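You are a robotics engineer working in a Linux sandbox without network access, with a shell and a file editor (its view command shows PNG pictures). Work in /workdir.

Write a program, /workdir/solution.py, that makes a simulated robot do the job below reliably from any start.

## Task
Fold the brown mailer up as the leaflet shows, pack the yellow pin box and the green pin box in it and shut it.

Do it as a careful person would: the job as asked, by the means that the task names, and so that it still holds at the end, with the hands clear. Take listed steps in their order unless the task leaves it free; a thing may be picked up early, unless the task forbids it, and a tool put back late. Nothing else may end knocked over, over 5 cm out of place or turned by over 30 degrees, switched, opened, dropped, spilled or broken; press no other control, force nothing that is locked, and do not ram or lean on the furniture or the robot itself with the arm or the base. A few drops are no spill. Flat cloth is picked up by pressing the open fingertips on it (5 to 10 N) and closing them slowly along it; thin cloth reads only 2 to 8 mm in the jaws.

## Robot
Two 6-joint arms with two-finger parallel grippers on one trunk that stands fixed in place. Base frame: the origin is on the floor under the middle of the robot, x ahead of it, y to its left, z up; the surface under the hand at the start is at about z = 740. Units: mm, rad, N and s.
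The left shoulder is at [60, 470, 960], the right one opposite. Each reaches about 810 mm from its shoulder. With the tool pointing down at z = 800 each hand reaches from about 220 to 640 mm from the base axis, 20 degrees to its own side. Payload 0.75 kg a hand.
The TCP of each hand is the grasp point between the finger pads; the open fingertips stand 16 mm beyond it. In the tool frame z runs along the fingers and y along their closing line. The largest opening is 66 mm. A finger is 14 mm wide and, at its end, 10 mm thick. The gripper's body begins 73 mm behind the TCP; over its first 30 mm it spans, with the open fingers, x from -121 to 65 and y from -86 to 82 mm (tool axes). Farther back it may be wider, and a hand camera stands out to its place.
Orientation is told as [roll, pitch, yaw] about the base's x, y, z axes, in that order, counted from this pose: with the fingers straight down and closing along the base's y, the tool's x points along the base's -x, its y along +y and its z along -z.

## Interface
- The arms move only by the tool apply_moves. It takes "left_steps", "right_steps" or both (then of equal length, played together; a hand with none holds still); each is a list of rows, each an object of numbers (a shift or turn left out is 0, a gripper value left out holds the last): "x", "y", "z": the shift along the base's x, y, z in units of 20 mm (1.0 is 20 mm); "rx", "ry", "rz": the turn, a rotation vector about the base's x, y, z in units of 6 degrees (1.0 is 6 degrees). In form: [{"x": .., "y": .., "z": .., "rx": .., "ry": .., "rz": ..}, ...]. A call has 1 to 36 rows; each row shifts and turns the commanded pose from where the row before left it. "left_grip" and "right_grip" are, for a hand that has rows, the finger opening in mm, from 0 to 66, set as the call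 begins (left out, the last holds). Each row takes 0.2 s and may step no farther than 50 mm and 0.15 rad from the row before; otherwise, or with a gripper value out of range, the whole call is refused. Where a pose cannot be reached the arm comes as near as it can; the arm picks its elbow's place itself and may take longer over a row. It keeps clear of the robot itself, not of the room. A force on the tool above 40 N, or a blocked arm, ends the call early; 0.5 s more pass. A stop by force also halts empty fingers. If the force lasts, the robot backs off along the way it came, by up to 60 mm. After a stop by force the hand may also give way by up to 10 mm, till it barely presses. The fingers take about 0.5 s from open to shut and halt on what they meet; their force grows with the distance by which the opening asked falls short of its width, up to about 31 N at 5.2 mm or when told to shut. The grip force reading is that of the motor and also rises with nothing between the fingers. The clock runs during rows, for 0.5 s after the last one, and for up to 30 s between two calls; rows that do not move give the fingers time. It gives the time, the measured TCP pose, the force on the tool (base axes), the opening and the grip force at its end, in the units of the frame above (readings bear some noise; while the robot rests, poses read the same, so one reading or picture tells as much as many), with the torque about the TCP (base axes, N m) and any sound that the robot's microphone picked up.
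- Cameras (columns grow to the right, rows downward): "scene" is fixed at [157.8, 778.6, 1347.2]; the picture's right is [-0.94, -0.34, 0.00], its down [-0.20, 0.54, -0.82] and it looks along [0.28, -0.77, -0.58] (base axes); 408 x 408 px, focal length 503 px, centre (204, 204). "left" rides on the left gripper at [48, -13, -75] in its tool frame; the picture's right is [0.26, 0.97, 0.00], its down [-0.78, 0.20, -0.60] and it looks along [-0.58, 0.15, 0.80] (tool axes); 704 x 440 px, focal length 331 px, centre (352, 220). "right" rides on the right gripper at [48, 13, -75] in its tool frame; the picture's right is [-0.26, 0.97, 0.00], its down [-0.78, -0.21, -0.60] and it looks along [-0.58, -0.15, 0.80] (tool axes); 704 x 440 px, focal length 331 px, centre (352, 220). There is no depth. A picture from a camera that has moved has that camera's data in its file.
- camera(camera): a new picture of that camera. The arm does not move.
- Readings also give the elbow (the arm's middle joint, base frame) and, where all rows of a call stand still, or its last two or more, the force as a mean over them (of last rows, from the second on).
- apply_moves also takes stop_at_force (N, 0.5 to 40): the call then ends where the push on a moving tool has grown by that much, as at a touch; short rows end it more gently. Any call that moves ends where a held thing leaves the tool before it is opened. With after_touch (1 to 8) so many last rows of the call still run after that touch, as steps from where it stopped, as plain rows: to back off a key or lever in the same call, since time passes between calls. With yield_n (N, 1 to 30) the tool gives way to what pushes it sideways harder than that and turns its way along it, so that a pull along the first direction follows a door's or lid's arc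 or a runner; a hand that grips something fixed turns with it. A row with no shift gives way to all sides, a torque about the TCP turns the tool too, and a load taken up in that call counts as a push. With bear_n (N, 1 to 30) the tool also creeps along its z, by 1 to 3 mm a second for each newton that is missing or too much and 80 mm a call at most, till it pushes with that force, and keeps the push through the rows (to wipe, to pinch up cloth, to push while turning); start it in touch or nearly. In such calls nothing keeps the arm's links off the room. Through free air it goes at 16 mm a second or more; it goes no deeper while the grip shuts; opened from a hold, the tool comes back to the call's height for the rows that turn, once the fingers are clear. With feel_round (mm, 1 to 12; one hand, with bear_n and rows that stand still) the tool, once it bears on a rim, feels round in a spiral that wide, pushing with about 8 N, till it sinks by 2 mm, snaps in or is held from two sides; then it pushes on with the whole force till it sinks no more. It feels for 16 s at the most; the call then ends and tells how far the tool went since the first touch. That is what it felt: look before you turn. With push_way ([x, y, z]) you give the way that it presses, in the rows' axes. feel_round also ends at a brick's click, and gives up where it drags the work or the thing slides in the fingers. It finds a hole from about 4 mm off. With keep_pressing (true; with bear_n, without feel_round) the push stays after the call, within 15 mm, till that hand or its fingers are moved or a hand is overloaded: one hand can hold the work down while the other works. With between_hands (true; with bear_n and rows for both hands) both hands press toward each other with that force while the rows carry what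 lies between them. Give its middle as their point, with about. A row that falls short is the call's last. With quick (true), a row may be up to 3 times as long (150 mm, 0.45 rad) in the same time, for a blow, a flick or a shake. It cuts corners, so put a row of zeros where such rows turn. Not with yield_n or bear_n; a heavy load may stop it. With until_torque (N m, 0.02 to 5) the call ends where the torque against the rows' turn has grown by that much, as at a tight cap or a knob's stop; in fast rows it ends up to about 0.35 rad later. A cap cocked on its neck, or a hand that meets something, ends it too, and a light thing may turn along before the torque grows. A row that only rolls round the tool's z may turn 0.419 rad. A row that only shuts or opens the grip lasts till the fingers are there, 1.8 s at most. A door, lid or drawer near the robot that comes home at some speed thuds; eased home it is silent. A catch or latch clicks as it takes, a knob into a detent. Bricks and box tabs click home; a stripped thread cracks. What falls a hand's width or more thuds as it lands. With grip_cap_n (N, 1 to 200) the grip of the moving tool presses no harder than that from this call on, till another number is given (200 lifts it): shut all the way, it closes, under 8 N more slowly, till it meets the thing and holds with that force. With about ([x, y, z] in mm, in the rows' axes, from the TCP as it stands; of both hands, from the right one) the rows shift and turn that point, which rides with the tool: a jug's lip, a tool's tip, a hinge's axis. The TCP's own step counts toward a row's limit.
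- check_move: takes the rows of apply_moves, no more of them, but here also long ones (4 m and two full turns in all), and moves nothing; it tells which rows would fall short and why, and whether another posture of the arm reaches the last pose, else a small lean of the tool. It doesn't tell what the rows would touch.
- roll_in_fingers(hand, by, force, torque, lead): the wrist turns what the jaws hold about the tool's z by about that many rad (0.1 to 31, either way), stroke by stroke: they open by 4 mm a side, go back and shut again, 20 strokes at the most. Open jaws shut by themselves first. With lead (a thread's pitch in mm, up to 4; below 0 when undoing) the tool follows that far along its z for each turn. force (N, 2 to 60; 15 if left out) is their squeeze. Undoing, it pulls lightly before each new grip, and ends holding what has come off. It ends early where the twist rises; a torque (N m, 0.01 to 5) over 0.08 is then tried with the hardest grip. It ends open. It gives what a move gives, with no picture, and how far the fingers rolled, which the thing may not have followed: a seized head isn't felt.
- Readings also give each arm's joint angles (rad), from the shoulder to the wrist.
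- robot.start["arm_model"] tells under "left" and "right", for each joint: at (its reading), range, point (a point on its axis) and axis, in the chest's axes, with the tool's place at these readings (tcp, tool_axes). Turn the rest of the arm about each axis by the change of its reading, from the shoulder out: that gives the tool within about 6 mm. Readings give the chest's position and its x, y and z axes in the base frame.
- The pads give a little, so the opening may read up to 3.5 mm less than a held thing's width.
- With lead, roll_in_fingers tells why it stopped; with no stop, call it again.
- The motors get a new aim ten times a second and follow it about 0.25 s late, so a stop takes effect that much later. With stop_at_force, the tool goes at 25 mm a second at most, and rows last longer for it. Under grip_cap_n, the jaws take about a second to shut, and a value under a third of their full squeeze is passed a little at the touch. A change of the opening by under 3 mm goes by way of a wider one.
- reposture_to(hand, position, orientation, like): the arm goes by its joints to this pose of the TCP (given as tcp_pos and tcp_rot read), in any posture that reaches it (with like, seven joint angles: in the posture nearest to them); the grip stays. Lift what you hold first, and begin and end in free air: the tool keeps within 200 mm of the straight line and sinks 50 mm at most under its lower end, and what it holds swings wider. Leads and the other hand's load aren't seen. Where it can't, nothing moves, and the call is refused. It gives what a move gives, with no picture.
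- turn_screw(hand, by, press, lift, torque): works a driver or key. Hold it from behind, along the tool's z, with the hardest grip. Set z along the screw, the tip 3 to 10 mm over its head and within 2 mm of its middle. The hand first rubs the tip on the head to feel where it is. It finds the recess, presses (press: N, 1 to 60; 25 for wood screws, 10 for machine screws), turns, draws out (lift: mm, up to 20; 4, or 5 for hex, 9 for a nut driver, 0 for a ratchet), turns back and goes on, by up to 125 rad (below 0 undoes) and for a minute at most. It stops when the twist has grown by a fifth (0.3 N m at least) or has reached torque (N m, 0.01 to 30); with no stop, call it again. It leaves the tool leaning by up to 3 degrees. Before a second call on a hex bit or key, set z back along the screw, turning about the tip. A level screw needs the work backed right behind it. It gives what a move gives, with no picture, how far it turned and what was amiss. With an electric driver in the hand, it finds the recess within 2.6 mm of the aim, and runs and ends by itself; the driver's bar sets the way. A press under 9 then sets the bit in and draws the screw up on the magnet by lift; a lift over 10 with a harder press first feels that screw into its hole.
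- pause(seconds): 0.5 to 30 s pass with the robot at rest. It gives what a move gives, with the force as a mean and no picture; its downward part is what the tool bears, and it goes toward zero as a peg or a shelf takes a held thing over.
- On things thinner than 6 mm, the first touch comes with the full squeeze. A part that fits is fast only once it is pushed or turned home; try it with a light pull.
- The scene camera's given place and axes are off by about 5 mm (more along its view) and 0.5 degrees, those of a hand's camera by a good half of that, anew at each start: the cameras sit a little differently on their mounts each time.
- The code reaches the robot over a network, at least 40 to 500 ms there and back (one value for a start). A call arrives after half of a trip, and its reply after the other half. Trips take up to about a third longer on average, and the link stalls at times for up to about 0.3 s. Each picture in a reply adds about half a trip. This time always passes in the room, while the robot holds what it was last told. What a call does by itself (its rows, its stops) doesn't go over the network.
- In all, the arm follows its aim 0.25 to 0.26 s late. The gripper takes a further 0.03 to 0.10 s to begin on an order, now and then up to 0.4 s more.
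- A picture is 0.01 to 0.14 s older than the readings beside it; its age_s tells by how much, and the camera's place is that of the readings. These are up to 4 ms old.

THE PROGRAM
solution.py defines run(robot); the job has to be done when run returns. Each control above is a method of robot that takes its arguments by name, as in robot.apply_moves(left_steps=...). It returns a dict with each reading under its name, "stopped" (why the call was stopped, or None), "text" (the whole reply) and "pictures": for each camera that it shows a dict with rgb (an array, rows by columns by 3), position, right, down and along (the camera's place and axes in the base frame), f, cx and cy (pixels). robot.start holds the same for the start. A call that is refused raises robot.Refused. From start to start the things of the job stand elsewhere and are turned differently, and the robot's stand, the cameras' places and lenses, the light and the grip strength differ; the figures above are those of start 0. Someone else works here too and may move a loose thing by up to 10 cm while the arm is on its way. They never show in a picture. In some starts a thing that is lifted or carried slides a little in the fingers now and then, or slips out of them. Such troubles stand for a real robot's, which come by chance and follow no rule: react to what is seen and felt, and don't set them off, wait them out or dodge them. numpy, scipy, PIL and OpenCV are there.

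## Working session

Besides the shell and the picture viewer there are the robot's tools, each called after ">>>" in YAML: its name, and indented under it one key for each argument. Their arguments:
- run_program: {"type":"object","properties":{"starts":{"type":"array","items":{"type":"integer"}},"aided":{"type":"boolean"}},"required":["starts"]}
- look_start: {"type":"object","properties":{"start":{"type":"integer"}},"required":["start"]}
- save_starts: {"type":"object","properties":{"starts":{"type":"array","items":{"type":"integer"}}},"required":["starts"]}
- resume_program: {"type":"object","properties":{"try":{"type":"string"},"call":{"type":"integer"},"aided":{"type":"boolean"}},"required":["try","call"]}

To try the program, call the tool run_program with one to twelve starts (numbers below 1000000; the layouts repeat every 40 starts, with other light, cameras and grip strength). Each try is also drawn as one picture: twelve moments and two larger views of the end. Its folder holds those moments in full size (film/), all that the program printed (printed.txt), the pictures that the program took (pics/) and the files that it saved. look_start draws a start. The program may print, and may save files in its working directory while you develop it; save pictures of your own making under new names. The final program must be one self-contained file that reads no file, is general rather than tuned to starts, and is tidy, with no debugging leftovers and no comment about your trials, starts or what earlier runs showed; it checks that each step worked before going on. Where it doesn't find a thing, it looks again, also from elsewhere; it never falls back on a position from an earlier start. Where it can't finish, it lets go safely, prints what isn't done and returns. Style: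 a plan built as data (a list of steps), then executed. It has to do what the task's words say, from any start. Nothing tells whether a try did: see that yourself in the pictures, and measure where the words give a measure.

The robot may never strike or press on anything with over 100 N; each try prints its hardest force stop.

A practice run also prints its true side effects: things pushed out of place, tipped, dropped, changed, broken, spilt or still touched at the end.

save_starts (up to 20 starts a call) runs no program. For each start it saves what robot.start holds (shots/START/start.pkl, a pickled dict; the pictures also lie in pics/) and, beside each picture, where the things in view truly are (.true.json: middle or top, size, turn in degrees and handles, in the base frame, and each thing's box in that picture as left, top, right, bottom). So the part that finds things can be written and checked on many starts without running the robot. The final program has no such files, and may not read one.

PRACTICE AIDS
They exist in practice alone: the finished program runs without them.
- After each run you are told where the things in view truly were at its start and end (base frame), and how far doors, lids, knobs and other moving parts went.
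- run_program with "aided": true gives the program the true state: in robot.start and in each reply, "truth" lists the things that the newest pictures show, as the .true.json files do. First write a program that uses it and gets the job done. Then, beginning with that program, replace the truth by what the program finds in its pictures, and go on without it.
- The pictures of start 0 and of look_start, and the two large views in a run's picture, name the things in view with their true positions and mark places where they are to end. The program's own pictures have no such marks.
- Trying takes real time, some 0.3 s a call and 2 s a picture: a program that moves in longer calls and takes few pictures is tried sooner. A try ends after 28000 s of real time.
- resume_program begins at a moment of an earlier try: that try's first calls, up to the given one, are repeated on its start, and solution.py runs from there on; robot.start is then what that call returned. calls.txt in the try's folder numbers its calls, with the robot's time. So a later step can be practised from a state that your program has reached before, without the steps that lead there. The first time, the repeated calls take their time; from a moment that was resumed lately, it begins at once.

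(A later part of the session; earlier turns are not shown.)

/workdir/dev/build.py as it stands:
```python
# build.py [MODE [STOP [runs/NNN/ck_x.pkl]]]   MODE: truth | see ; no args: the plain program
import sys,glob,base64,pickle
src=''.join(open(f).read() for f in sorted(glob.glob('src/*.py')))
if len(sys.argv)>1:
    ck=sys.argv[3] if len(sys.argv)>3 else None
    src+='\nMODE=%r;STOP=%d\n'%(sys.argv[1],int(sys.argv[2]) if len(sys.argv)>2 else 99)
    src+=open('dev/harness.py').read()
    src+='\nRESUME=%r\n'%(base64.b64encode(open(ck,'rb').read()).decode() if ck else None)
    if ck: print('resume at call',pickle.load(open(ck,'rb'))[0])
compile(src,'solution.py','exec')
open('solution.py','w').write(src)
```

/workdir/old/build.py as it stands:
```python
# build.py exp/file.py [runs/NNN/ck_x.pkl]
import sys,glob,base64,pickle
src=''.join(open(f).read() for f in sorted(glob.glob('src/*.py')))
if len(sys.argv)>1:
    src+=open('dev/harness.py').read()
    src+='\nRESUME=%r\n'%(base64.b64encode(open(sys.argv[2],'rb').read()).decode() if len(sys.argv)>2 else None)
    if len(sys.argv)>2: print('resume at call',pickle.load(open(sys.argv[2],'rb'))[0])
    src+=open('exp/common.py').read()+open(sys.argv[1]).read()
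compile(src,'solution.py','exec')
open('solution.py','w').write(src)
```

```bash
cd /workdir && cat src/a_kin.py src/b_hands.py
```

```text
import re
from collections import namedtuple
from contextlib import suppress
from functools import lru_cache
from itertools import chain

import cv2
import numpy as np
from scipy import ndimage
from scipy.spatial.transform import Rotation

HANDS = ("left", "right")
CAMERAS = ("scene", *HANDS)
SIDE = {"left": 1, "right": -1}
OTHER = {"left": "right", "right": "left"}
DOWN = np.diag([-1.0, 1.0, -1.0])   # tool axes with the fingers straight down
TIP = np.array([0.0, 0.0, 15.0])    # middle between the fingertips' ends, in the tool frame
JOINTS = [0, 1, 3, 4, 5, 6]         # the readings list a seventh joint that never moves
UP = np.array([0.0, 0.0, 1.0])


class Trouble(Exception):
    """A step cannot be carried out, or did not work."""


# ------------------------------------------------------------------ geometry

def vec(*values):
    return np.array(values, float)


def unit(v):
    return np.asarray(v, float) / np.linalg.norm(v)


def skew(a):
    return np.array([[0, -a[2], a[1]], [a[2], 0, -a[0]], [-a[1], a[0], 0]], float)


def turn(rotvec):
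    return cv2.Rodrigues(np.asarray(rotvec, float))[0]


def rotvec(rot):
    return Rotation.from_matrix(rot).as_rotvec()


def rot_x(deg):
    return turn([np.radians(deg), 0, 0])


def rot_y(deg):
    return turn([0, np.radians(deg), 0])


def rot_z(deg):
    return turn([0, 0, np.radians(deg)])


def orthonormal(m):
    u, _, v = np.linalg.svd(m)
    return u @ v


def frame(rot=None, pos=(0, 0, 0)):
    """A 4 x 4 pose."""
    t = np.eye(4)
    if rot is not None:
        t[:3, :3] = rot
    t[:3, 3] = pos
    return t


def inverse(t):
    return frame(t[:3, :3].T, -t[:3, :3].T @ t[:3, 3])


def apply(t, points):
    return np.asarray(points, float) @ t[:3, :3].T + t[:3, 3]


def gap(a, b):
    """The shift and the rotation vector that lead from pose a to pose b."""
    return np.r_[b[:3, 3] - a[:3, 3], rotvec(b[:3, :3] @ a[:3, :3].T)]


def moved(t, step):
    return frame(turn(step[3:]) @ t[:3, :3], t[:3, 3] + step[:3])


def heading(t):
    return np.degrees(np.arctan2(t[1, 0], t[0, 0]))


def cosd(deg):
    return np.cos(np.radians(deg))


def sind(deg):
    return np.sin(np.radians(deg))


# ------------------------------------------------------------------ one arm

class Arm:
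    """Kinematics of one arm, its reading errors, and the commands that cancel its friction and sag.

    All poses are those of the point between the fingertips' ends, with the tool's axes.
    """

    MASSES = ((1, 0.79, 1, 2, 0.7), (2, 0.32, 2, 4, 0.35), (3, 0.41, 2, 4, 0.85), (4, 0.72, 4, 5, 0.9))
    STIFFNESS = np.array([220, 260, 600, 55, 220, 40]) * 1000.0    # N mm per rad
    LOADED = np.array([0, 0.27, 0.4, 0, 0, 0])      # growth of each joint's friction per N m that it bears
    LOWER = np.array([-3.0, -1.75, 0.2, -3.0, -1.78, -3.0])
    UPPER = np.array([3.0, 1.18, 3.05, 3.0, 2.15, 3.0])

    def __init__(self, start, hand):
        model = start["arm_model"][hand]
        chest = frame(np.array(start["chest axes"]).T, start["chest position"])
        self.hand = hand
        self.home = np.array(model["at"])[JOINTS]
        self.points = apply(chest, np.array(model["point"])[JOINTS])
        self.axes = np.array([unit(chest[:3, :3] @ model["axis"][j]) for j in JOINTS])
        self.tool = chest @ frame(orthonormal(np.array(model["tool_axes"]).T), model["tcp"]) @ frame(pos=TIP)
        self.offset = np.zeros(6)       # true minus read joint angles
        self.mount = np.eye(4)          # correction of the hand camera's pose in the tool frame
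        self.read(start)
        self.goal = self.q.copy()       # where the joints were last meant to be
        self.aim = self.forward(self.q)[0]      # the sum of all rows sent so far
        self.slip = np.zeros(6)         # which way each joint's friction is loaded, -1 to 1
        self.push = np.zeros(3)         # the force that the fingertips are to put on what they touch
        self.last = self.aim, np.zeros(6)       # pose and error after the last move through free air
        # Servo model, learnt on the way: offset of the aim (6), friction band (6), sag per N m (6).
        self.servo = np.r_[0, 0, 9, np.radians([-0.85 * SIDE[hand], -0.7, 0]),
                           np.radians([0.12, 0.44, 0.24, 0.22, 0.25, 0.15]), np.radians([0, 0.2, 0.07, 0.3, 0.6, 0])]
        self.aim_doubt = np.r_[3, 3, 5, np.radians([0.5, 0.5, 0.3])] ** 2
        self.servo_cov = np.diag(np.r_[self.aim_doubt, np.radians([0.04, 0.09, 0.07, 0.06, 0.06, 0.06]) ** 2,
                                       np.radians([0, 0.05, 0.05, 0.3, 0.3, 0]) ** 2])

    def forward(self, q):
        """Pose, Jacobian and the joints' places for joint angles q."""
        rot, pos = np.eye(3), np.zeros(3)
        points, axes = np.empty((6, 3)), np.empty((6, 3))
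        for j in range(6):
            points[j], axes[j] = rot @ self.points[j] + pos, rot @ self.axes[j]
            rot = rot @ turn(self.axes[j] * (q[j] - self.home[j]))
            pos = points[j] - rot @ self.points[j]
        pose = frame(rot, pos) @ self.tool
        return pose, np.vstack([np.cross(axes, pose[:3, 3] - points).T, axes.T]), points

    def solve(self, pose, seed):
        """Joint angles near the seed that give the pose, or None."""
        q = np.array(seed, float)
        for _ in range(40):
            now, jac, _ = self.forward(q)
            error = gap(now, pose)
            if abs(error[:3]).max() < 0.05 and abs(error[3:]).max() < 3e-4:
                return q
            step = np.linalg.lstsq(jac, error, rcond=None)[0]
            q += step * min(1.0, 0.35 / abs(step).max())
        return None

    def joints_for(self, pose, seed):
        """The readings at which the hand truly has this pose, or None if it is out of reach."""
        q = self.solve(pose, seed + self.offset)
        if q is None or (q - self.offset < self.LOWER).any() or (q - self.offset > self.UPPER).any():
            return None
        return q - self.offset

    def read(self, reply):
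        rot = Rotation.from_euler("xyz", reply[self.hand + "_tcp_rot"]).as_matrix() @ DOWN
        self.read_pose = frame(rot, reply[self.hand + "_tcp_pos"]) @ frame(pos=TIP)
        coarse = np.array(reply[self.hand + "_joint angles"])[JOINTS]
        fine = self.solve(self.read_pose, coarse)
        self.q = coarse if fine is None else fine
        self.opening = reply[self.hand + "_grip_width"]

    @property
    def pose(self):
        """Where the hand truly is."""
        return self.forward(self.q + self.offset)[0]

    @property
    def goal_pose(self):
        return self.forward(self.goal + self.offset)[0]

    def _loads(self, q):
        """Pose, Jacobian, the arm's weight on each joint (N m) and the factor by which its friction has grown."""
        pose, jac, points = self.forward(q)
        load = np.zeros(6)
        for link, mass, a, b, share in self.MASSES:
            arms = points[a] + share * (points[b] - points[a]) - points[:link + 1]
            load[:link + 1] += (np.cross(arms, [0, 0, -0.00981 * mass]) * jac[3:, :link + 1].T).sum(1)
        return pose, jac, load, 1 + self.LOADED * abs(load - self.push @ jac[:3] / 1000)

    def _lead_terms(self, q):
        """How far the aim must lead the joints at q, as a linear map of the servo model."""
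        pose, jac, load, friction = self._loads(q)
        carried = np.eye(6)
        carried[3:, 3:] = pose[:3, :3] @ self.tool[:3, :3].T
        return pose, np.c_[-carried, jac * self.slip * friction, -jac * load], jac

    def rows_for(self, path):
        """Rows that take the joints along the path."""
        rows = []
        tcp = frame(pos=-TIP)
        for q in path:
            self.slip = np.clip(self.slip + (q - self.goal) / 0.0006, -1, 1)
            self.goal = q
            pose, terms, jac = self._lead_terms(q)
            aim = moved(pose, terms @ self.servo + jac @ (self.push @ jac[:3] / self.STIFFNESS))
            step = gap(self.aim @ tcp, aim @ tcp)
            step *= min(1.0, 49 / max(np.linalg.norm(step[:3]), 1e-9), 0.148 / max(np.linalg.norm(step[3:]), 1e-9))
            self.aim = moved(self.aim @ tcp, step) @ frame(pos=TIP)
            rows.append(dict(zip(("x", "y", "z", "rx", "ry", "rz"),
                                 map(float, np.r_[step[:3] / 20, np.degrees(step[3:]) / 6]))))
        return rows

    def learn(self, before):
        """Update the servo model after a move through free air."""
        pose, terms, jac = self._lead_terms(self.q)
        sliding = (self.q - before) * self.slip > 0.002
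        surprise = gap(pose, self.aim) - terms @ self.servo
        # The same large error at two places far apart is no obstacle: the controller has moved its aim.
        jumped = (np.linalg.norm((pose - self.last[0])[:3, 3]) > 40
                  and np.linalg.norm(surprise[:3]) > 8 + np.linalg.norm((surprise - self.last[1])[:3]))
        self.last = pose, surprise
        self.servo_cov[:6, :6] += np.diag(self.aim_doubt) * (50 if jumped else 0.01)
        noise = np.diag(np.r_[0.8, 0.8, 0.8, 0.003, 0.003, 0.003] ** 2)
        doubt = terms[:, 6:12] * self.servo[6:12] * np.where(sliding, 0.2, 1.2)
        noise += doubt @ doubt.T
        spread = terms @ self.servo_cov @ terms.T + noise
        spread *= max(1.0, surprise @ np.linalg.solve(spread, surprise) / 12)
        gain = self.servo_cov @ terms.T @ np.linalg.inv(spread)
        self.servo += gain @ surprise
        self.servo_cov -= gain @ terms @ self.servo_cov

    def lose_aim(self):
        """The controller has set its aim so that the arm stays where it stands."""
        self.goal, self.slip = self.q.copy(), np.zeros(6)
        self.servo[:6] = 0
        pose, terms, _ = self._lead_terms(self.q)
        self.aim = moved(pose, 0.85 * terms @ self.servo)
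        self.servo_cov[:6], self.servo_cov[:, :6] = 0, 0
        self.servo_cov[:6, :6] = np.diag(self.aim_doubt) * 20


# ------------------------------------------------------------------ both hands

# Corners of the gripper's rail and of the things mounted beside it, in the fingertip frame.
GRIPPER_BODY = np.array([(x, y * side, -back) for side in (1, -1) for x, y, backs in (
    (-33, 86, (88, 120)), (25, 86, (88, 120)), (-119, 27, (107, 155)), (65, 26, (84, 110))) for back in backs])


class Hands:
    """Moves the two hands along paths of true poses and takes pictures."""

    def __init__(self, robot):
        self.robot = robot
        self.arms = {hand: Arm(robot.start, hand) for hand in HANDS}
        self.reply = robot.start
        self.clicks = 0
        self.casts = {}     # the card's tint in each camera

    def _call(self, **arguments):
        """Send rows and take in the reply. Returns why the call was stopped, if it was."""
        self.reply = self.robot.apply_moves(**arguments)
        self.clicks += str(self.reply.get("heard", "")).count("click")
        short = [key for key in self.reply if "out of reach" in key]
        stopped = self.reply["stopped"] or (short[0] if short else "")
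        for hand, arm in self.arms.items():
            arm.read(self.reply)
            if stopped and ("left the tool" not in stopped or hand + "_steps" in arguments):
                arm.lose_aim()
        return stopped

    def _send(self, paths, free, **options):
        before = {hand: self.arms[hand].q for hand in paths}
        stopped = self._call(**{hand + "_steps": self.arms[hand].rows_for(path) for hand, path in paths.items()},
                             **options)
        if "left the tool" in stopped:      # card sliding between the fingers counts as that
            row = int(re.search(r"row (\d+)", stopped)[1])
            self._send({hand: path[row - 1:] for hand, path in paths.items()}, free, **options)
        elif stopped:
            raise Trouble("a move was stopped: " + stopped)
        else:
            for hand in set(free) & set(paths):
                self.arms[hand].learn(before[hand])

    def trace(self, ways, step, seeds=None):
        """Joint paths, of equal length, along straight pieces through each hand's poses."""
        paths = {hand: [] for hand in ways}
        seeds = dict(seeds or {hand: self.arms[hand].goal for hand in ways})
        last = {hand: self.arms[hand].forward(seeds[hand] + self.arms[hand].offset)[0] for hand in ways}
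        for k in range(max(map(len, ways.values()))):
            gaps = {hand: gap(last[hand], way[min(k, len(way) - 1)]) for hand, way in ways.items()}
            count = max(max(np.linalg.norm(g[:3]) / step, np.linalg.norm(g[3:]) / min(0.11, 0.015 * step))
                        for g in gaps.values())
            count = max(1, int(np.ceil(count - 0.05)))
            for hand, g in gaps.items():
                for share in np.arange(1, count + 1) / count:
                    q = self.arms[hand].joints_for(moved(last[hand], g * share), seeds[hand])
                    if q is None or abs(q - seeds[hand]).max() > 0.7:
                        raise Trouble("the %s hand cannot reach a place that it needs" % hand)
                    paths[hand].append(q)
                    seeds[hand] = q
                last[hand] = moved(last[hand], g)
        return paths

    def play(self, paths, free=(), grips=None, **options):
        options.update({hand + "_grip": float(width) for hand, width in (grips or {}).items()})
        length = len(next(iter(paths.values())))
        calls = -(-length // 36)
        for k in range(calls):
            part = slice(k * length // calls, (k + 1) * length // calls)
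            self._send({hand: path[part] for hand, path in paths.items()}, free, **options)

    def move(self, ways, step=25, touching=(), push=None, grips=None, settle=None, **options):
        """Move each hand through its poses, step mm a row. Hands that are touching something keep their push."""
        ways = {hand: way if isinstance(way, list) else [way] for hand, way in ways.items()}
        push = push or {}
        free = [hand for hand in ways if hand not in touching and hand not in push]
        for hand in ways:
            self.arms[hand].push = np.array(push.get(hand, (0, 0, 0)), float)
            if hand not in touching:
                self.arms[hand].goal = self.arms[hand].q.copy()
        self.play(self.trace(ways, step), free, grips, **options)
        for _ in range(3 if settle else 0):
            off = [hand for hand in free if np.linalg.norm(gap(self.arms[hand].pose, ways[hand][-1])[:3]) > settle]
            if not off:
                break
            self.move({hand: ways[hand][-1] for hand in off}, step=2)

    def bear(self, hand, force):
        """Lean on what the hand touches or holds, without moving it."""
        arm = self.arms[hand]
        arm.push = np.array(force, float)
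        arm.slip = np.clip(arm.slip + arm.push @ arm.forward(arm.goal)[1][:3] / 200, -1, 1)
        self.play({hand: [arm.goal] * 2})

    def ease(self, hand):
        """Rise a little for as long as the hand bears hard on something."""
        for _ in range(3):
            if self.reply[hand + "_force"][2] > 14:
                self.move({hand: frame(pos=1.5 * UP) @ self.arms[hand].pose}, step=2)

    def grip(self, grips, **options):
        """Set the openings while the hands stand still."""
        for hand, width in grips.items():
            options.update({hand + "_steps": [{"x": 0.0}], hand + "_grip": float(width)})
        if "left the tool" in self._call(**options):
            self._call(**options)

    def reaches(self, hand, way, spare=0.1):
        """Whether the hand can follow these poses, with some range to spare and clear of the robot's own frame."""
        try:
            path = np.array(self.trace({hand: way}, 40)[hand])
        except Trouble:
            return False
        arm = self.arms[hand]
        body = np.vstack([apply(arm.forward(q + arm.offset)[0], GRIPPER_BODY) for q in path])
        return (np.minimum(path - arm.LOWER, arm.UPPER - path).min() > spare
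                and not ((body[:, 0] < 195) & (body[:, 2] < 848)).any())

    def wait(self, seconds):
        self.robot.pause(seconds=seconds)

    def look(self, name):
        return View(self.robot.camera(camera=name)["pictures"][name], self.arms, name, self.casts)
```

```bash
cd /workdir && cat src/c_vision.py src/d_mailer.py src/e_sight.py
```

```text
# ------------------------------------------------------------------ pictures

class View:
    """One picture, with what is needed to project into it."""

    def __init__(self, picture, arms, name, casts):
        self.name, self.casts = name, casts
        self.focal = picture["f"]
        self.centre = vec(picture["cx"] - 0.5, picture["cy"] - 0.5)
        axes = np.stack([picture["right"], picture["down"], picture["along"]], 1)
        self.given = frame(orthonormal(axes), picture["position"])
        self.arm = arm = arms.get(name)
        if arm:
            self.q, self.opening = arm.q.copy(), arm.opening
            self.on_tool = inverse(arm.read_pose) @ self.given
        self.take(np.asarray(picture["rgb"]))

    def take(self, rgb):
        self.rgb = rgb
        red, green, blue = cv2.split(cv2.GaussianBlur(rgb.astype(np.float32), (0, 0), 0.7) + 4)
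        self.light, self.warm = (red + green + blue) / 3 - 4, red - blue
        self.tint = np.dstack([np.log(red / blue), np.log(green / np.sqrt(red * blue))])

    def shows(self, colour):
        """For each pixel, from -1 to 1, whether it has this colour. Tints count from the card's in this camera."""
        warm, green = cv2.split(self.tint - self.casts[self.name])
        signs = {"card": ((warm + 0.2) / 0.2, (0.022 - cv2.blur(green, (3, 3))) / 0.012),
                 "yellow": ((green - 0.14) / 0.06, (warm - 0.2) / 0.15),
                 "green": ((green - 0.14) / 0.06, (-0.2 - warm) / 0.15)}[colour]
        return np.clip(np.minimum(np.minimum(*signs), (self.light - 22) / 8), -1, 1).astype(np.float32)

    def read_off(self, image, points, outside=0.0):
        """An image's values where these points of the base frame appear."""
        return self.sample(image, self.project(apply(inverse(self.pose), points)), outside)

    @property
    def pose(self):
        """The camera's pose by the calibration as it stands."""
        if not self.arm:
            return self.given
        return self.arm.forward(self.q + self.arm.offset)[0] @ self.on_tool @ self.arm.mount

    def project(self, points):
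        """Pixels of points given in the camera's frame."""
        return points[..., :2] / np.maximum(points[..., 2:], 1.0) * self.focal + self.centre

    def sample(self, image, pixels, outside=np.nan, order=1):
        return ndimage.map_coordinates(image, [pixels[..., 1], pixels[..., 0]], order=order, cval=outside)

    def own_fingers(self):
        """Mask of the pixels that the camera's own hand may cover."""
        mask = np.zeros(self.light.shape, np.uint8)
        for side in (1, -1) if self.arm else ():
            corners = apply(inverse(self.on_tool @ self.arm.mount), finger_corners(side, self.opening, 58))
            pixels = self.project(corners)
            cv2.fillConvexPoly(mask, cv2.convexHull(np.clip(pixels, -5000, 5000).astype(np.int32)), 1)
        return cv2.dilate(mask, np.ones((21, 21), np.uint8)).astype(np.float32)


def finger_corners(side, opening, length):
    """Corners of a finger's last stretch, a tapering wedge, in the fingertip frame."""
    return np.array([[x, side * (opening / 2 + y), 1 - s] for s in (0, length)
                     for x in (-2 - 0.42 * s, 8 + 0.18 * s) for y in (0.138 * s, 1.7 + 0.5 * s)])


def edge_normals(view, points, along, outward):
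    """Pixels of edge points given in the camera's frame, and the edges' outward normals in the picture."""
    pixels = view.project(points)
    tangent = view.project(points + 0.1 * along) - pixels
    normal = np.c_[-tangent[:, 1], tangent[:, 0]] / (np.linalg.norm(tangent, axis=1)[:, None] + 1e-9)
    return pixels, normal * np.sign(((view.project(points + 0.1 * outward) - pixels) * normal).sum(1))[:, None]


def find_edges(view, image, points, along, outward, reach, blocked=None, least=1.5):
    """Look for a fall of the image's value across model edges, given in the camera's frame.

    Returns which samples found one, the pixels found and the edges' normals in the picture.
    """
    pixels, normal = edge_normals(view, points, along, outward)
    span = np.arange(-reach - 2, reach + 2.01, 0.5)
    line = pixels[:, None] + normal[:, None] * span[None, :, None]
    fall = -ndimage.gaussian_filter1d(view.sample(image, line), 2, axis=1, order=1, mode="nearest", truncate=2.5)
    if blocked is not None:
        fall[view.sample(blocked, line, 1, 0) > 0] = np.nan
    rows, middle = np.arange(len(points)), len(span) // 2
    best = np.nan_to_num(fall[:, 3:-3], nan=-1e9).argmax(1) + 3
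    before, peak, after = fall[rows, best - 1], fall[rows, best], fall[rows, best + 1]
    seen = np.isfinite(fall[:, middle]) & (points[:, 2] > 15)
    found = seen & (peak > least) & (peak >= before) & (peak >= after)
    shift = span[best] + np.nan_to_num(0.25 * (before - after) / np.minimum(before - 2 * peak + after, -1e-6))
    return seen, found, pixels + normal * shift[:, None], normal


def edge_terms(view, points, targets, normal):
    """Pixel errors of edge points, and how they change with a small move of the camera in its own frame."""
    error = ((targets - view.project(points)) * normal).sum(1)
    depth = np.maximum(points[:, 2:], 1.0)
    pull = view.focal / depth * np.c_[normal, -(normal * points[:, :2]).sum(1, keepdims=True) / depth]
    return error, np.c_[-pull, np.cross(pull, points)]


def nudged(pose, step):
    return pose @ frame(turn(step[3:]), step[:3])


# ------------------------------------------------------------------ the flat blank

TABLE, CARD = 740.0, 3.0        # the table's height and the card's thickness
# Left half of the blank's outline. The mailer's frame lies on the table under the middle of the base,
# with x toward the lid and y to the left.
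HALF_OUTLINE = np.array([
    (-106.3, 10), (-106.3, 89.8), (-104.3, 89.8), (-103, 112), (-88.3, 137.2), (-56, 137.2), (-53, 134), (-53, 93),
    (-51.5, 93), (-51.5, 148.2), (-48.9, 148.2), (-45.8, 208.1), (-8, 208.1), (-8, 210.5), (8, 210.5), (8, 208.1),
    (45.8, 208.1), (48.9, 148.2), (51.5, 148.2), (51.5, 93), (53, 93), (53, 134), (56, 137.2), (88.3, 137.2),
    (103, 112), (104.3, 89.8), (106.6, 89.8), (106.6, 82.7), (110, 82.7), (111.5, 89), (116.8, 100.7), (129, 112.9),
    (141.5, 122.1), (151.7, 128.1), (184.2, 128.1), (200.1, 82.8), (206, 82.8), (206, 77.5), (236, 77.6),
    (244.8, 75), (251.6, 69), (255.8, 60.4), (255.8, 0)])
OUTLINE = np.vstack([HALF_OUTLINE, (HALF_OUTLINE * [1, -1])[-2::-1]])


def outline_samples():
    """Points on the blank's free edges, with their outward normals."""
    points, normals = [], []
    for a, b in zip(OUTLINE, OUTLINE[1:]):
        length = np.linalg.norm(b - a)
        slit = 50 < abs(a[0]) < 54 and a[0] == b[0]
        if length > 6 and not slit:
            for s in np.arange(2, length - 1.9, 3):
                points.append(a + (b - a) * s / length)
                normals.append([(a[1] - b[1]) / length, (b[0] - a[0]) / length])
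    return np.array(points), np.array(normals)


def fit_blank(view, camera, reaches):
    """Refine the camera's pose in the mailer's frame on the flat blank's outline.

    Returns the pose, its information matrix, and how many of the edge samples in view agree with it.
    """
    flat, normals = outline_samples()
    zero = np.zeros(len(flat))
    blocked = view.own_fingers()
    for reach in reaches:
        facing = ((camera[:2, 3] - flat) * normals).sum(1) > 0
        model = np.c_[flat, np.where(facing, 0, CARD)]
        rot = camera[:3, :3]
        seen, found, targets, normal = find_edges(
            view, view.warm, apply(inverse(camera), model), np.c_[normals[:, 1], -normals[:, 0], zero] @ rot,
            np.c_[normals, zero] @ rot, reach, blocked)
        if found.sum() < 30:
            return camera, np.zeros((6, 6)), 0, seen.sum()
        scale = max(reach / 6, 0.5)
        damping = np.diag([1e-2] * 3 + [1e3] * 3) * (4 * scale ** 2 if reach > 8 else 0.01)
        for _ in range(4):
            error, jac = edge_terms(view, apply(inverse(camera), model[found]), targets[found], normal[found])
            weight = 1 / (1 + (error / scale) ** 2)
            info = jac.T @ (jac * weight[:, None])
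            camera = nudged(camera, np.linalg.solve(info + damping, jac.T @ (weight * error)))
    return camera, info / 9, int((abs(error) < 1.2).sum()), seen.sum()


def fit_fingers(views):
    """Where the hand camera is in the fingertip frame, from the fingers' outline: pose and information matrix."""
    view = views[0]
    light = np.minimum(np.max([v.light for v in views], 0), 110)
    points, along, outward = [], [], []
    for side in (1, -1):
        y = side * view.opening / 2
        for first, way, spots, out in (
                ((-2, y, 1), (1, 0, 0), np.arange(2, 8.1, 0.5), (0, 0, 1)),
                ((-2, y, 1), (-0.42, side * 0.138, -1), np.arange(2, 15), (-1, 0, 0)),
                ((8, y + side * 1.7, 1), (0.176, side * 0.54, -1), np.arange(2, 15), (1, 0, 0))):
            points += [np.add(first, np.multiply(way, s)) for s in spots]
            along += [way] * len(spots)
            outward += [out] * len(spots)
    points, along, outward = np.array(points), np.array(along, float), np.array(outward, float)
    camera = view.on_tool
    for reach in (22, 14, 8, 4, 3):
        rot = camera[:3, :3]
        _, found, targets, normal = find_edges(view, -light, apply(inverse(camera), points), along @ rot,
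                                               outward @ rot, reach)
        for _ in range(4):
            error, jac = edge_terms(view, apply(inverse(camera), points[found]), targets[found], normal[found])
            weight = 1 / (1 + (error / max(reach / 4, 0.7)) ** 2)
            info = jac.T @ (jac * weight[:, None])
            step = np.linalg.solve(info[:3, :3] + 0.01 * np.eye(3), (jac.T @ (weight * error))[:3])
            camera = nudged(camera, np.r_[step, 0, 0, 0])
    good = (abs(error) < 1.5).sum() > 0.7 * len(points)
    return camera, info / 30 * good


def calibrate(arms, blank, sightings, fingers):
    """Solve for both arms' joint offsets and camera mounts and the blank's pose; returns that pose.

    sightings: (view, camera pose in the mailer's frame, information); fingers: per hand, fit_fingers' result.
    """
    spread = np.r_[np.tile(np.r_[0.04, 0.004, 0.004, 0.07, 0.05, 0.07, 2.5, 2.5, 2.5, 0.006, 0.006, 0.006], 2),
                   100, 100, 3, 1]
    x = np.r_[np.zeros(24), 0, 0, 0, 0]
    for k, hand in enumerate(HANDS):
        x[12 * k:12 * k + 12] = np.r_[arms[hand].offset, gap(np.eye(4), arms[hand].mount)]
    floor = np.diag([0.4] * 3 + [0.0015] * 3) ** 2
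    for round_ in range(7):
        lhs, rhs = np.diag(spread ** -2), -x / spread ** 2
        place = moved(blank, np.r_[x[24:27], 0, 0, x[27]])
        for k, hand in enumerate(HANDS):
            arms[hand].offset = x[12 * k:12 * k + 6].copy()
            arms[hand].mount = nudged(np.eye(4), x[12 * k + 6:12 * k + 12])
        for view, camera, info in sightings:
            k = 12 * HANDS.index(view.arm.hand)
            pose, (tip, arm_jac, _) = view.pose, view.arm.forward(view.q + view.arm.offset)
            to_camera = np.kron(np.eye(2), pose[:3, :3].T)
            lever = np.eye(6)
            lever[:3, 3:] = -skew(pose[:3, 3] - tip[:3, 3])
            jac = np.zeros((6, 28))
            jac[:, k:k + 6], jac[:, k + 6:k + 12] = to_camera @ lever @ arm_jac, np.eye(6)
            jac[:, 24:] = -to_camera @ np.c_[np.eye(6)[:, :3], np.r_[np.cross(UP, pose[:3, 3] - place[:3, 3]), UP]]
            error = to_camera @ gap(pose, place @ camera)
            weight = np.linalg.inv(np.linalg.inv(info) + floor)
            if round_ > 2:
                weight /= 1 + error @ weight @ error / 30
            lhs, rhs = lhs + jac.T @ weight @ jac, rhs + jac.T @ weight @ error
        for hand, (view, camera, info) in fingers.items():
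            part = slice(12 * HANDS.index(hand) + 6, 12 * HANDS.index(hand) + 12)
            lhs[part, part] += info
            rhs[part] += info @ gap(np.eye(4), inverse(view.on_tool @ arms[hand].mount) @ camera)
        x += np.linalg.solve(lhs, rhs)
    return place


# ------------------------------------------------------------------ the mailer as a jointed model

def crease_table():
    """Each panel's parent, and a point on its crease and the crease's direction in the flat blank."""
    table = {"front wall": ("base", (-51.5, 0), (0, 1)), "back wall": ("base", (51.5, 0), (0, -1)),
             "lid": ("back wall", (106.3, 0), (0, -1)), "tuck flap": ("lid", (206.1, 0), (0, -1))}
    for hand, side in SIDE.items():
        for name, parent, y in (("front ear", "front wall", 89.8), ("back ear", "back wall", 89.8),
                                ("lid wing", "lid", 82.0), ("outer wall", "base", 93.2),
                                ("wall top", hand + " outer wall", 148.2), ("inner wall", hand + " wall top", 155.2)):
            table[hand + " " + name] = (parent, (0, side * y), (side, 0))
    return table


CREASES = crease_table()


@lru_cache(maxsize=4096)
def hinge(name, angle):
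    _, point, axis = CREASES[name]
    rot, point = turn(np.radians(angle) * vec(*axis, 0)), vec(*point, CARD / 2)
    return frame(rot, point - rot @ point)


def panel_pose(name, angles):
    """Takes points of the flat blank to where this panel has them, in the mailer's frame."""
    if name == "base":
        return np.eye(4)
    return panel_pose(CREASES[name][0], angles) @ hinge(name, angles.get(name, 0.0))


def lineage(name):
    """The creases between a panel and the base."""
    return [] if name == "base" else [name] + lineage(CREASES[name][0])


def panel_table():
    """Each panel's corners in the flat blank."""
    def mirrored(half):
        return half + [(x, -y) for x, y in half[::-1]]

    table = {"base": mirrored([(-51.5, 93.2), (51.5, 93.2)]),
             "front wall": mirrored([(-106.3, 89.8), (-51.5, 89.8)]),
             "back wall": mirrored([(51.5, 89.8), (106.3, 89.8)]),
             "lid": mirrored([(106.3, 82), (206.1, 82)]),
             "tuck flap": mirrored([(206.1, 77.5), (236, 77.5), (244.8, 75), (251.6, 69), (255.8, 60.4)])}
    ear = [(53, 89.8), (53, 134), (56, 137.2), (88.3, 137.2), (103, 112), (104.3, 89.8)]
    sided = {"back ear": ear, "front ear": [(-x, y) for x, y in ear[::-1]],
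             "lid wing": [(110, 82), (116.8, 100.7), (129, 112.9), (151.7, 128.1), (184.2, 128.1), (200.1, 82)],
             "outer wall": [(-51.5, 93.2), (-51.5, 148.2), (51.5, 148.2), (51.5, 93.2)],
             "wall top": [(-48.9, 148.2), (-48.6, 155.2), (48.6, 155.2), (48.9, 148.2)],
             "inner wall": [(-48.6, 155.2), (-45.8, 208.1), (45.8, 208.1), (48.6, 155.2)]}
    for name, corners in sided.items():
        table["left " + name] = corners
        table["right " + name] = [(x, -y) for x, y in corners[::-1]]
    return {name: np.array(corners, float) for name, corners in table.items()}


def slab(corners, height):
    return np.array([(x, y, z) for z in (0, height) for x, y in corners], float)


def rim_samples(corners):
    """Points along a panel's edges on both faces, each with its edge's direction and a direction out of the card."""
    samples = []
    for a, b in zip(corners, np.roll(corners, -1, 0)):
        length, along = np.linalg.norm(b - a), unit(b - a)
        out = vec(along[1], -along[0]) * np.sign((a - corners.mean(0)) @ (along[1], -along[0]))
        samples += [[(*(a + along * s), z), (*along, 0), (*out, np.sign(z - 1))]
                    for s in np.arange(2.5, length - 2, 4) for z in (0, CARD)]
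    return np.array(samples)


PANELS = panel_table()
SLABS = {name: slab(corners, CARD) for name, corners in PANELS.items()}
RIMS = {name: rim_samples(corners) for name, corners in PANELS.items()}


# ------------------------------------------------------------------ fitting models to pictures

Fit = namedtuple("Fit", "box angles agreement")     # agreement: the share of the outline that lies on edges


def slid(pose, x, y, degrees):
    """A pose shifted over the table and turned on the spot."""
    return moved(pose, vec(x, y, 0, 0, 0, np.radians(degrees)))


def climb(score, pose, steps, lever):
    """Shift and turn a pose for as long as its score rises; lever is the radius at which a turn counts as a step."""
    best = score(pose)
    for step in steps:
        moves = np.vstack([np.eye(3), -np.eye(3)]) * step * vec(1, 1, np.degrees(1 / lever))
        for _ in range(12):
            tries = [slid(pose, *move) for move in moves]
            scores = [score(candidate) for candidate in tries]
            if max(scores) <= best:
                break
            best, pose = max(scores), tries[np.argmax(scores)]
    return pose


class Canvas:
    """A picture's evidence for a colour, at a reduced size, to hold outlines against."""

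    def __init__(self, view, colour, shrink):
        self.view, self.shrink, self.to_camera = view, shrink, inverse(view.pose)
        self.blocked = view.own_fingers()
        self.shown = view.shows(colour)
        self.evidence = cv2.resize(self.shown * (1 - self.blocked), None, fx=1 / shrink, fy=1 / shrink,
                                   interpolation=cv2.INTER_AREA)

    def cover(self, solids, holes=()):
        """Mask of the pixels that these convex solids cover, each given by its corners in the base frame."""
        mask = np.zeros(self.evidence.shape, np.uint8)
        for value, group in ((1, solids), (0, holes)):
            for corners in group:
                pixels = (self.view.project(apply(self.to_camera, corners)) + 0.5) / self.shrink - 0.5
                hull = cv2.convexHull(np.clip(pixels * 16, -80000, 80000).astype(np.int32))
                cv2.fillConvexPoly(mask, hull, value, shift=4)
        return mask

    def score(self, solids, holes=()):
        return float((self.evidence * self.cover(solids, holes)).sum())


def mailer_solids(box, angles):
    return [apply(box @ panel_pose(name, angles), corners) for name, corners in SLABS.items()]


def search_mailer(views, box, angles, unsure):
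    """The pose, and the angles within their ranges, at which the model covers most card."""
    canvases = [Canvas(view, "card", 3) for view in views]

    def score(pose, folds):
        solids = mailer_solids(pose, folds)
        return sum(canvas.score(solids) for canvas in canvases)

    likely = dict(angles)
    for steps in ((24, 12, 6), (6, 3), (3, 1.5)):
        box = climb(lambda pose: score(pose, angles), box, steps, 130)
        for name, (least, most) in unsure.items():
            angles = max(({**angles, name: angle} for angle in np.linspace(least, most, int(most - least) // 4 + 2)),
                         key=lambda folds: score(box, folds) - 0.25 * abs(folds[name] - likely[name]))
    return box, angles


def outline_of(canvas, box, angles):
    """The rim samples that lie on the mailer's outline in a picture: their panels, and their numbers there."""
    cover = canvas.cover(mailer_solids(box, angles))
    chosen = {}
    for name, rim in RIMS.items():
        pose = canvas.to_camera @ box @ panel_pose(name, angles)
        points, along, out = apply(pose, rim[:, 0]), rim[:, 1] @ pose[:3, :3].T, rim[:, 2] @ pose[:3, :3].T
        pixels, normal = edge_normals(canvas.view, points, along, out)
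        free = [canvas.view.sample(cover, pixels + normal * beyond, 1, 0) == 0 for beyond in (1.6, 4)]
        chosen[name] = rim[free[0] & free[1]]
    return chosen


def refine_mailer(views, box, angles, unsure):
    """Draw the model's outline onto the card's edges."""
    names = list(CREASES)
    spread = np.r_[30, 30, 0.3, np.radians([np.clip(np.ptp(unsure.get(name, (0, 12))) / 4, 1, 12) for name in names]),
                   np.tile([1.5, 1.5, 1.5, 0.005, 0.005, 0.005], len(views))]
    canvases = [Canvas(view, "card", 1) for view in views]
    cameras = [view.pose for view in views]
    start, x = (box, angles), np.zeros(len(spread))
    for reach in (12, 8, 6, 4, 3):
        lhs, rhs, agreeing, total = np.diag(spread ** -2), -x / spread ** 2, 0, 0
        for k, canvas in enumerate(canvases):
            part = slice(3 + len(names) + 6 * k, 9 + len(names) + 6 * k)
            canvas.to_camera = inverse(nudged(cameras[k], x[part]))
            chosen = outline_of(canvas, box, angles)
            poses = {name: canvas.to_camera @ box @ panel_pose(name, angles) for name in PANELS}
            owner = np.concatenate([[name] * len(rim) for name, rim in chosen.items()])
            points = np.vstack([apply(poses[name], rim[:, 0]) for name, rim in chosen.items()])
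            along, out = (np.vstack([rim[:, j] @ poses[name][:3, :3].T for name, rim in chosen.items()]) for j in (1, 2))
            seen, found, targets, normal = find_edges(canvas.view, canvas.shown, points, along, out, reach,
                                                      canvas.blocked, 0.1)
            owner, points = owner[found], points[found]
            error, by_camera = edge_terms(canvas.view, points, targets[found], normal[found])
            pull = -by_camera[:, :3]
            jac = np.zeros((len(points), len(x)))
            jac[:, part], jac[:, :2] = by_camera, pull @ canvas.to_camera[:3, :2]
            jac[:, 2] = np.cross(points - poses["base"][:3, 3], pull) @ poses["base"][:3, 2]
            for j, (name, (_, point, axis)) in enumerate(CREASES.items()):
                carried = np.isin(owner, [panel for panel in PANELS if name in lineage(panel)])
                moment = np.cross(points - apply(poses[name], (*point, CARD / 2)), pull)
                jac[:, 3 + j] = carried * (moment @ (poses[name][:3, :2] @ axis))
            weight = 0.15 / (1 + (error / (reach / 3)) ** 2)
            lhs, rhs = lhs + jac.T @ (jac * weight[:, None]), rhs + jac.T @ (weight * error)
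            agreeing, total = agreeing + (abs(error) < 2).sum(), total + seen.sum()
        x += np.linalg.solve(lhs, rhs)
        box = slid(start[0], x[0], x[1], np.degrees(x[2]))
        angles = {name: start[1][name] + np.degrees(change) for name, change in zip(names, x[3:])}
    return Fit(box, angles, agreeing / max(total, 100))


def fit_mailer(views, box, angles, unsure):
    return refine_mailer(views, *search_mailer(views, box, angles, unsure), unsure)


# ------------------------------------------------------------------ finding things on the table

def table_grid(height, step):
    x, y = np.mgrid[60:760:step, -700:700:step]
    return np.dstack([x, y, np.full(x.shape, height)]).astype(float)


def tints_at(view, points):
    """The tints that a picture has at these points, without those that the dark robot hides."""
    seen = np.stack([view.read_off(image, points) for image in (*cv2.split(view.tint), view.light)], -1)
    return seen[seen[..., 2] > 65][:, :2]


def guess_cast(view):
    """The card's tint in a camera, from that of the table, which is the coldest thing in front of the robot."""
    tints = tints_at(view, table_grid(TABLE, 10)[18:54, 25:115])
    if len(tints) < 50:
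        tints = view.tint.reshape(-1, 2)
    return np.median(tints[tints[:, 0] <= np.percentile(tints[:, 0], 35)], 0) + (0.5, 0.04)


def learn_casts(views, box):
    """Note the card's tint in each camera, from pictures of the flat blank."""
    points = apply(box, [(x, y, CARD) for x in range(-90, 230, 5) for y in range(-65, 66, 5)])
    for view in views:
        tints = np.vstack([tints_at(other, points) for other in views if other.name == view.name])
        if len(tints) > 200:
            view.casts[view.name] = np.median(tints, 0)


def spot_blank(views):
    """The flat blank's pose, by laying its outline over the pictures as seen from above; None if it fits nowhere."""
    step, half = 5, 60
    grid = table_grid(TABLE + CARD, step)
    evidence = np.zeros(grid.shape[:2], np.float32)
    for view in views:
        if view.name not in view.casts:
            view.casts[view.name] = guess_cast(view)
        evidence += view.read_off(view.shows("card") * (view.light > 55) * (1 - view.own_fingers()), grid)
    best, pose = 0.3, None
    for angle in range(-180, 180, 4):
        inside = np.zeros((2 * half + 1,) * 2, np.uint8)
        cv2.fillPoly(inside, [np.round((OUTLINE @ rot_z(angle)[:2, :2].T)[:, ::-1] / step + half).astype(np.int32)], 1)
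        template = 2.0 * inside - cv2.dilate(inside, np.ones((11, 11), np.uint8))
        scores = cv2.filter2D(np.clip(evidence, -1, 1), -1, template / abs(template).sum(),
                              borderType=cv2.BORDER_CONSTANT)
        if scores.max() > best:
            best, pose = scores.max(), frame(rot_z(angle), grid.reshape(-1, 3)[scores.argmax()] - CARD * UP)
    return pose


PIN_COLOURS = ("yellow", "green")
PIN_CORNERS = slab([(-37.5, -24), (37.5, -24), (37.5, 24), (-37.5, 24)], 16)
PIN_LABEL = PIN_CORNERS[4:] * vec(0.9, 0.83, 1)


def spot_pin(views, name, floor):
    """A pin box's pose, from the picture that shows most of its coloured rim; None if none shows enough."""
    best, found = 120, None
    for view in views:
        canvas, camera = Canvas(view, name, 1), view.pose

        def score(pose):
            return canvas.score([apply(pose, PIN_CORNERS)], [apply(pose, PIN_LABEL)])

        blobs = cv2.dilate((canvas.evidence > 0).astype(np.uint8), np.ones((9, 9), np.uint8))
        _, _, stats, middles = cv2.connectedComponentsWithStats(blobs)
        for k in 1 + np.argsort(-stats[1:, cv2.CC_STAT_AREA])[:3]:
            ray = camera[:3, :3] @ vec(*(middles[k] - view.centre) / view.focal, 1)
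            depth = (floor + 12 - camera[2, 3]) / min(ray[2], -0.01)
            x, y, _ = camera[:3, 3] + depth * ray
            if not (120 < x < 700 and abs(y) < 700 and stats[k, cv2.CC_STAT_AREA] > 150):
                continue
            starts = [frame(rot_z(angle), (x, y, floor)) for angle in range(0, 180, 30)]
            pose = max((climb(score, start, (12, 6, 3), 30) for start in starts), key=score)
            pose = climb(score, pose, (1.5, 0.7), 30)
            area = score(pose) * (depth / view.focal) ** 2
            if area > best:
                best, found = area, pose
    return found
```

```bash
cd /workdir && python dev/dry.py -c 38 2>&1 | tail -15 && python dev/build.py see && cat dev/br.sh && nproc
```

```text
WARN hold_back:1111 {'r:L': -4, 'r:rw': -4, 'l:L': -3, 'l:lw': -3}
WARN hold_front:1092 {'r:F': -3, 'l:F': -3, 'l:lw': -4}
WARN fold_ear:1312 {'l shelf': -6, 'r shelf': -6}
WARN fold_side_wall:1350 {'l:F': -3, 'r:F': -3, 'r:rt': -1, 'r:ri': -2}
WARN fold_side_wall:1352 {'l:F': -3, 'r:F': -3, 'r:rt': -1, 'r:ri': 0}
WARN fold_side_wall:1358 {'r:rfe': -4, 'l:lfe': -4}
WARN fold_side_wall:1360 {'r:rfe': -2, 'l:lfe': -2}
WARN drag:1041 {'l:F': -4}
WARN bend_tuck:1391 {'r:rw': -4}
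WARN hold_front:1089 {'l:lw': -4}
WARN let_front_go:1099 {'l:lw': -1}
WARN tuck_lid_in:1450 {'l:B': -4}
WARN tuck_lid_in:1454 {'l:B': -3}
WARN tuck_lid_in:1459 {'l:B': -1}
WARN press_lid_home:1471 {'r:F': -4}
for d in runs/$1_start*; do echo "--- $d"; cut -c1-${2:-200} $d/brief.txt | sed 's/lfe=\(89\|9[0-3]\) //;s/?\?rfe=\(89\|9[0-3]\) //;s/lbe=\(89\|9[0-3]\) //;s/rbe=\(89\|9[0-3]\) //'; done
2
```

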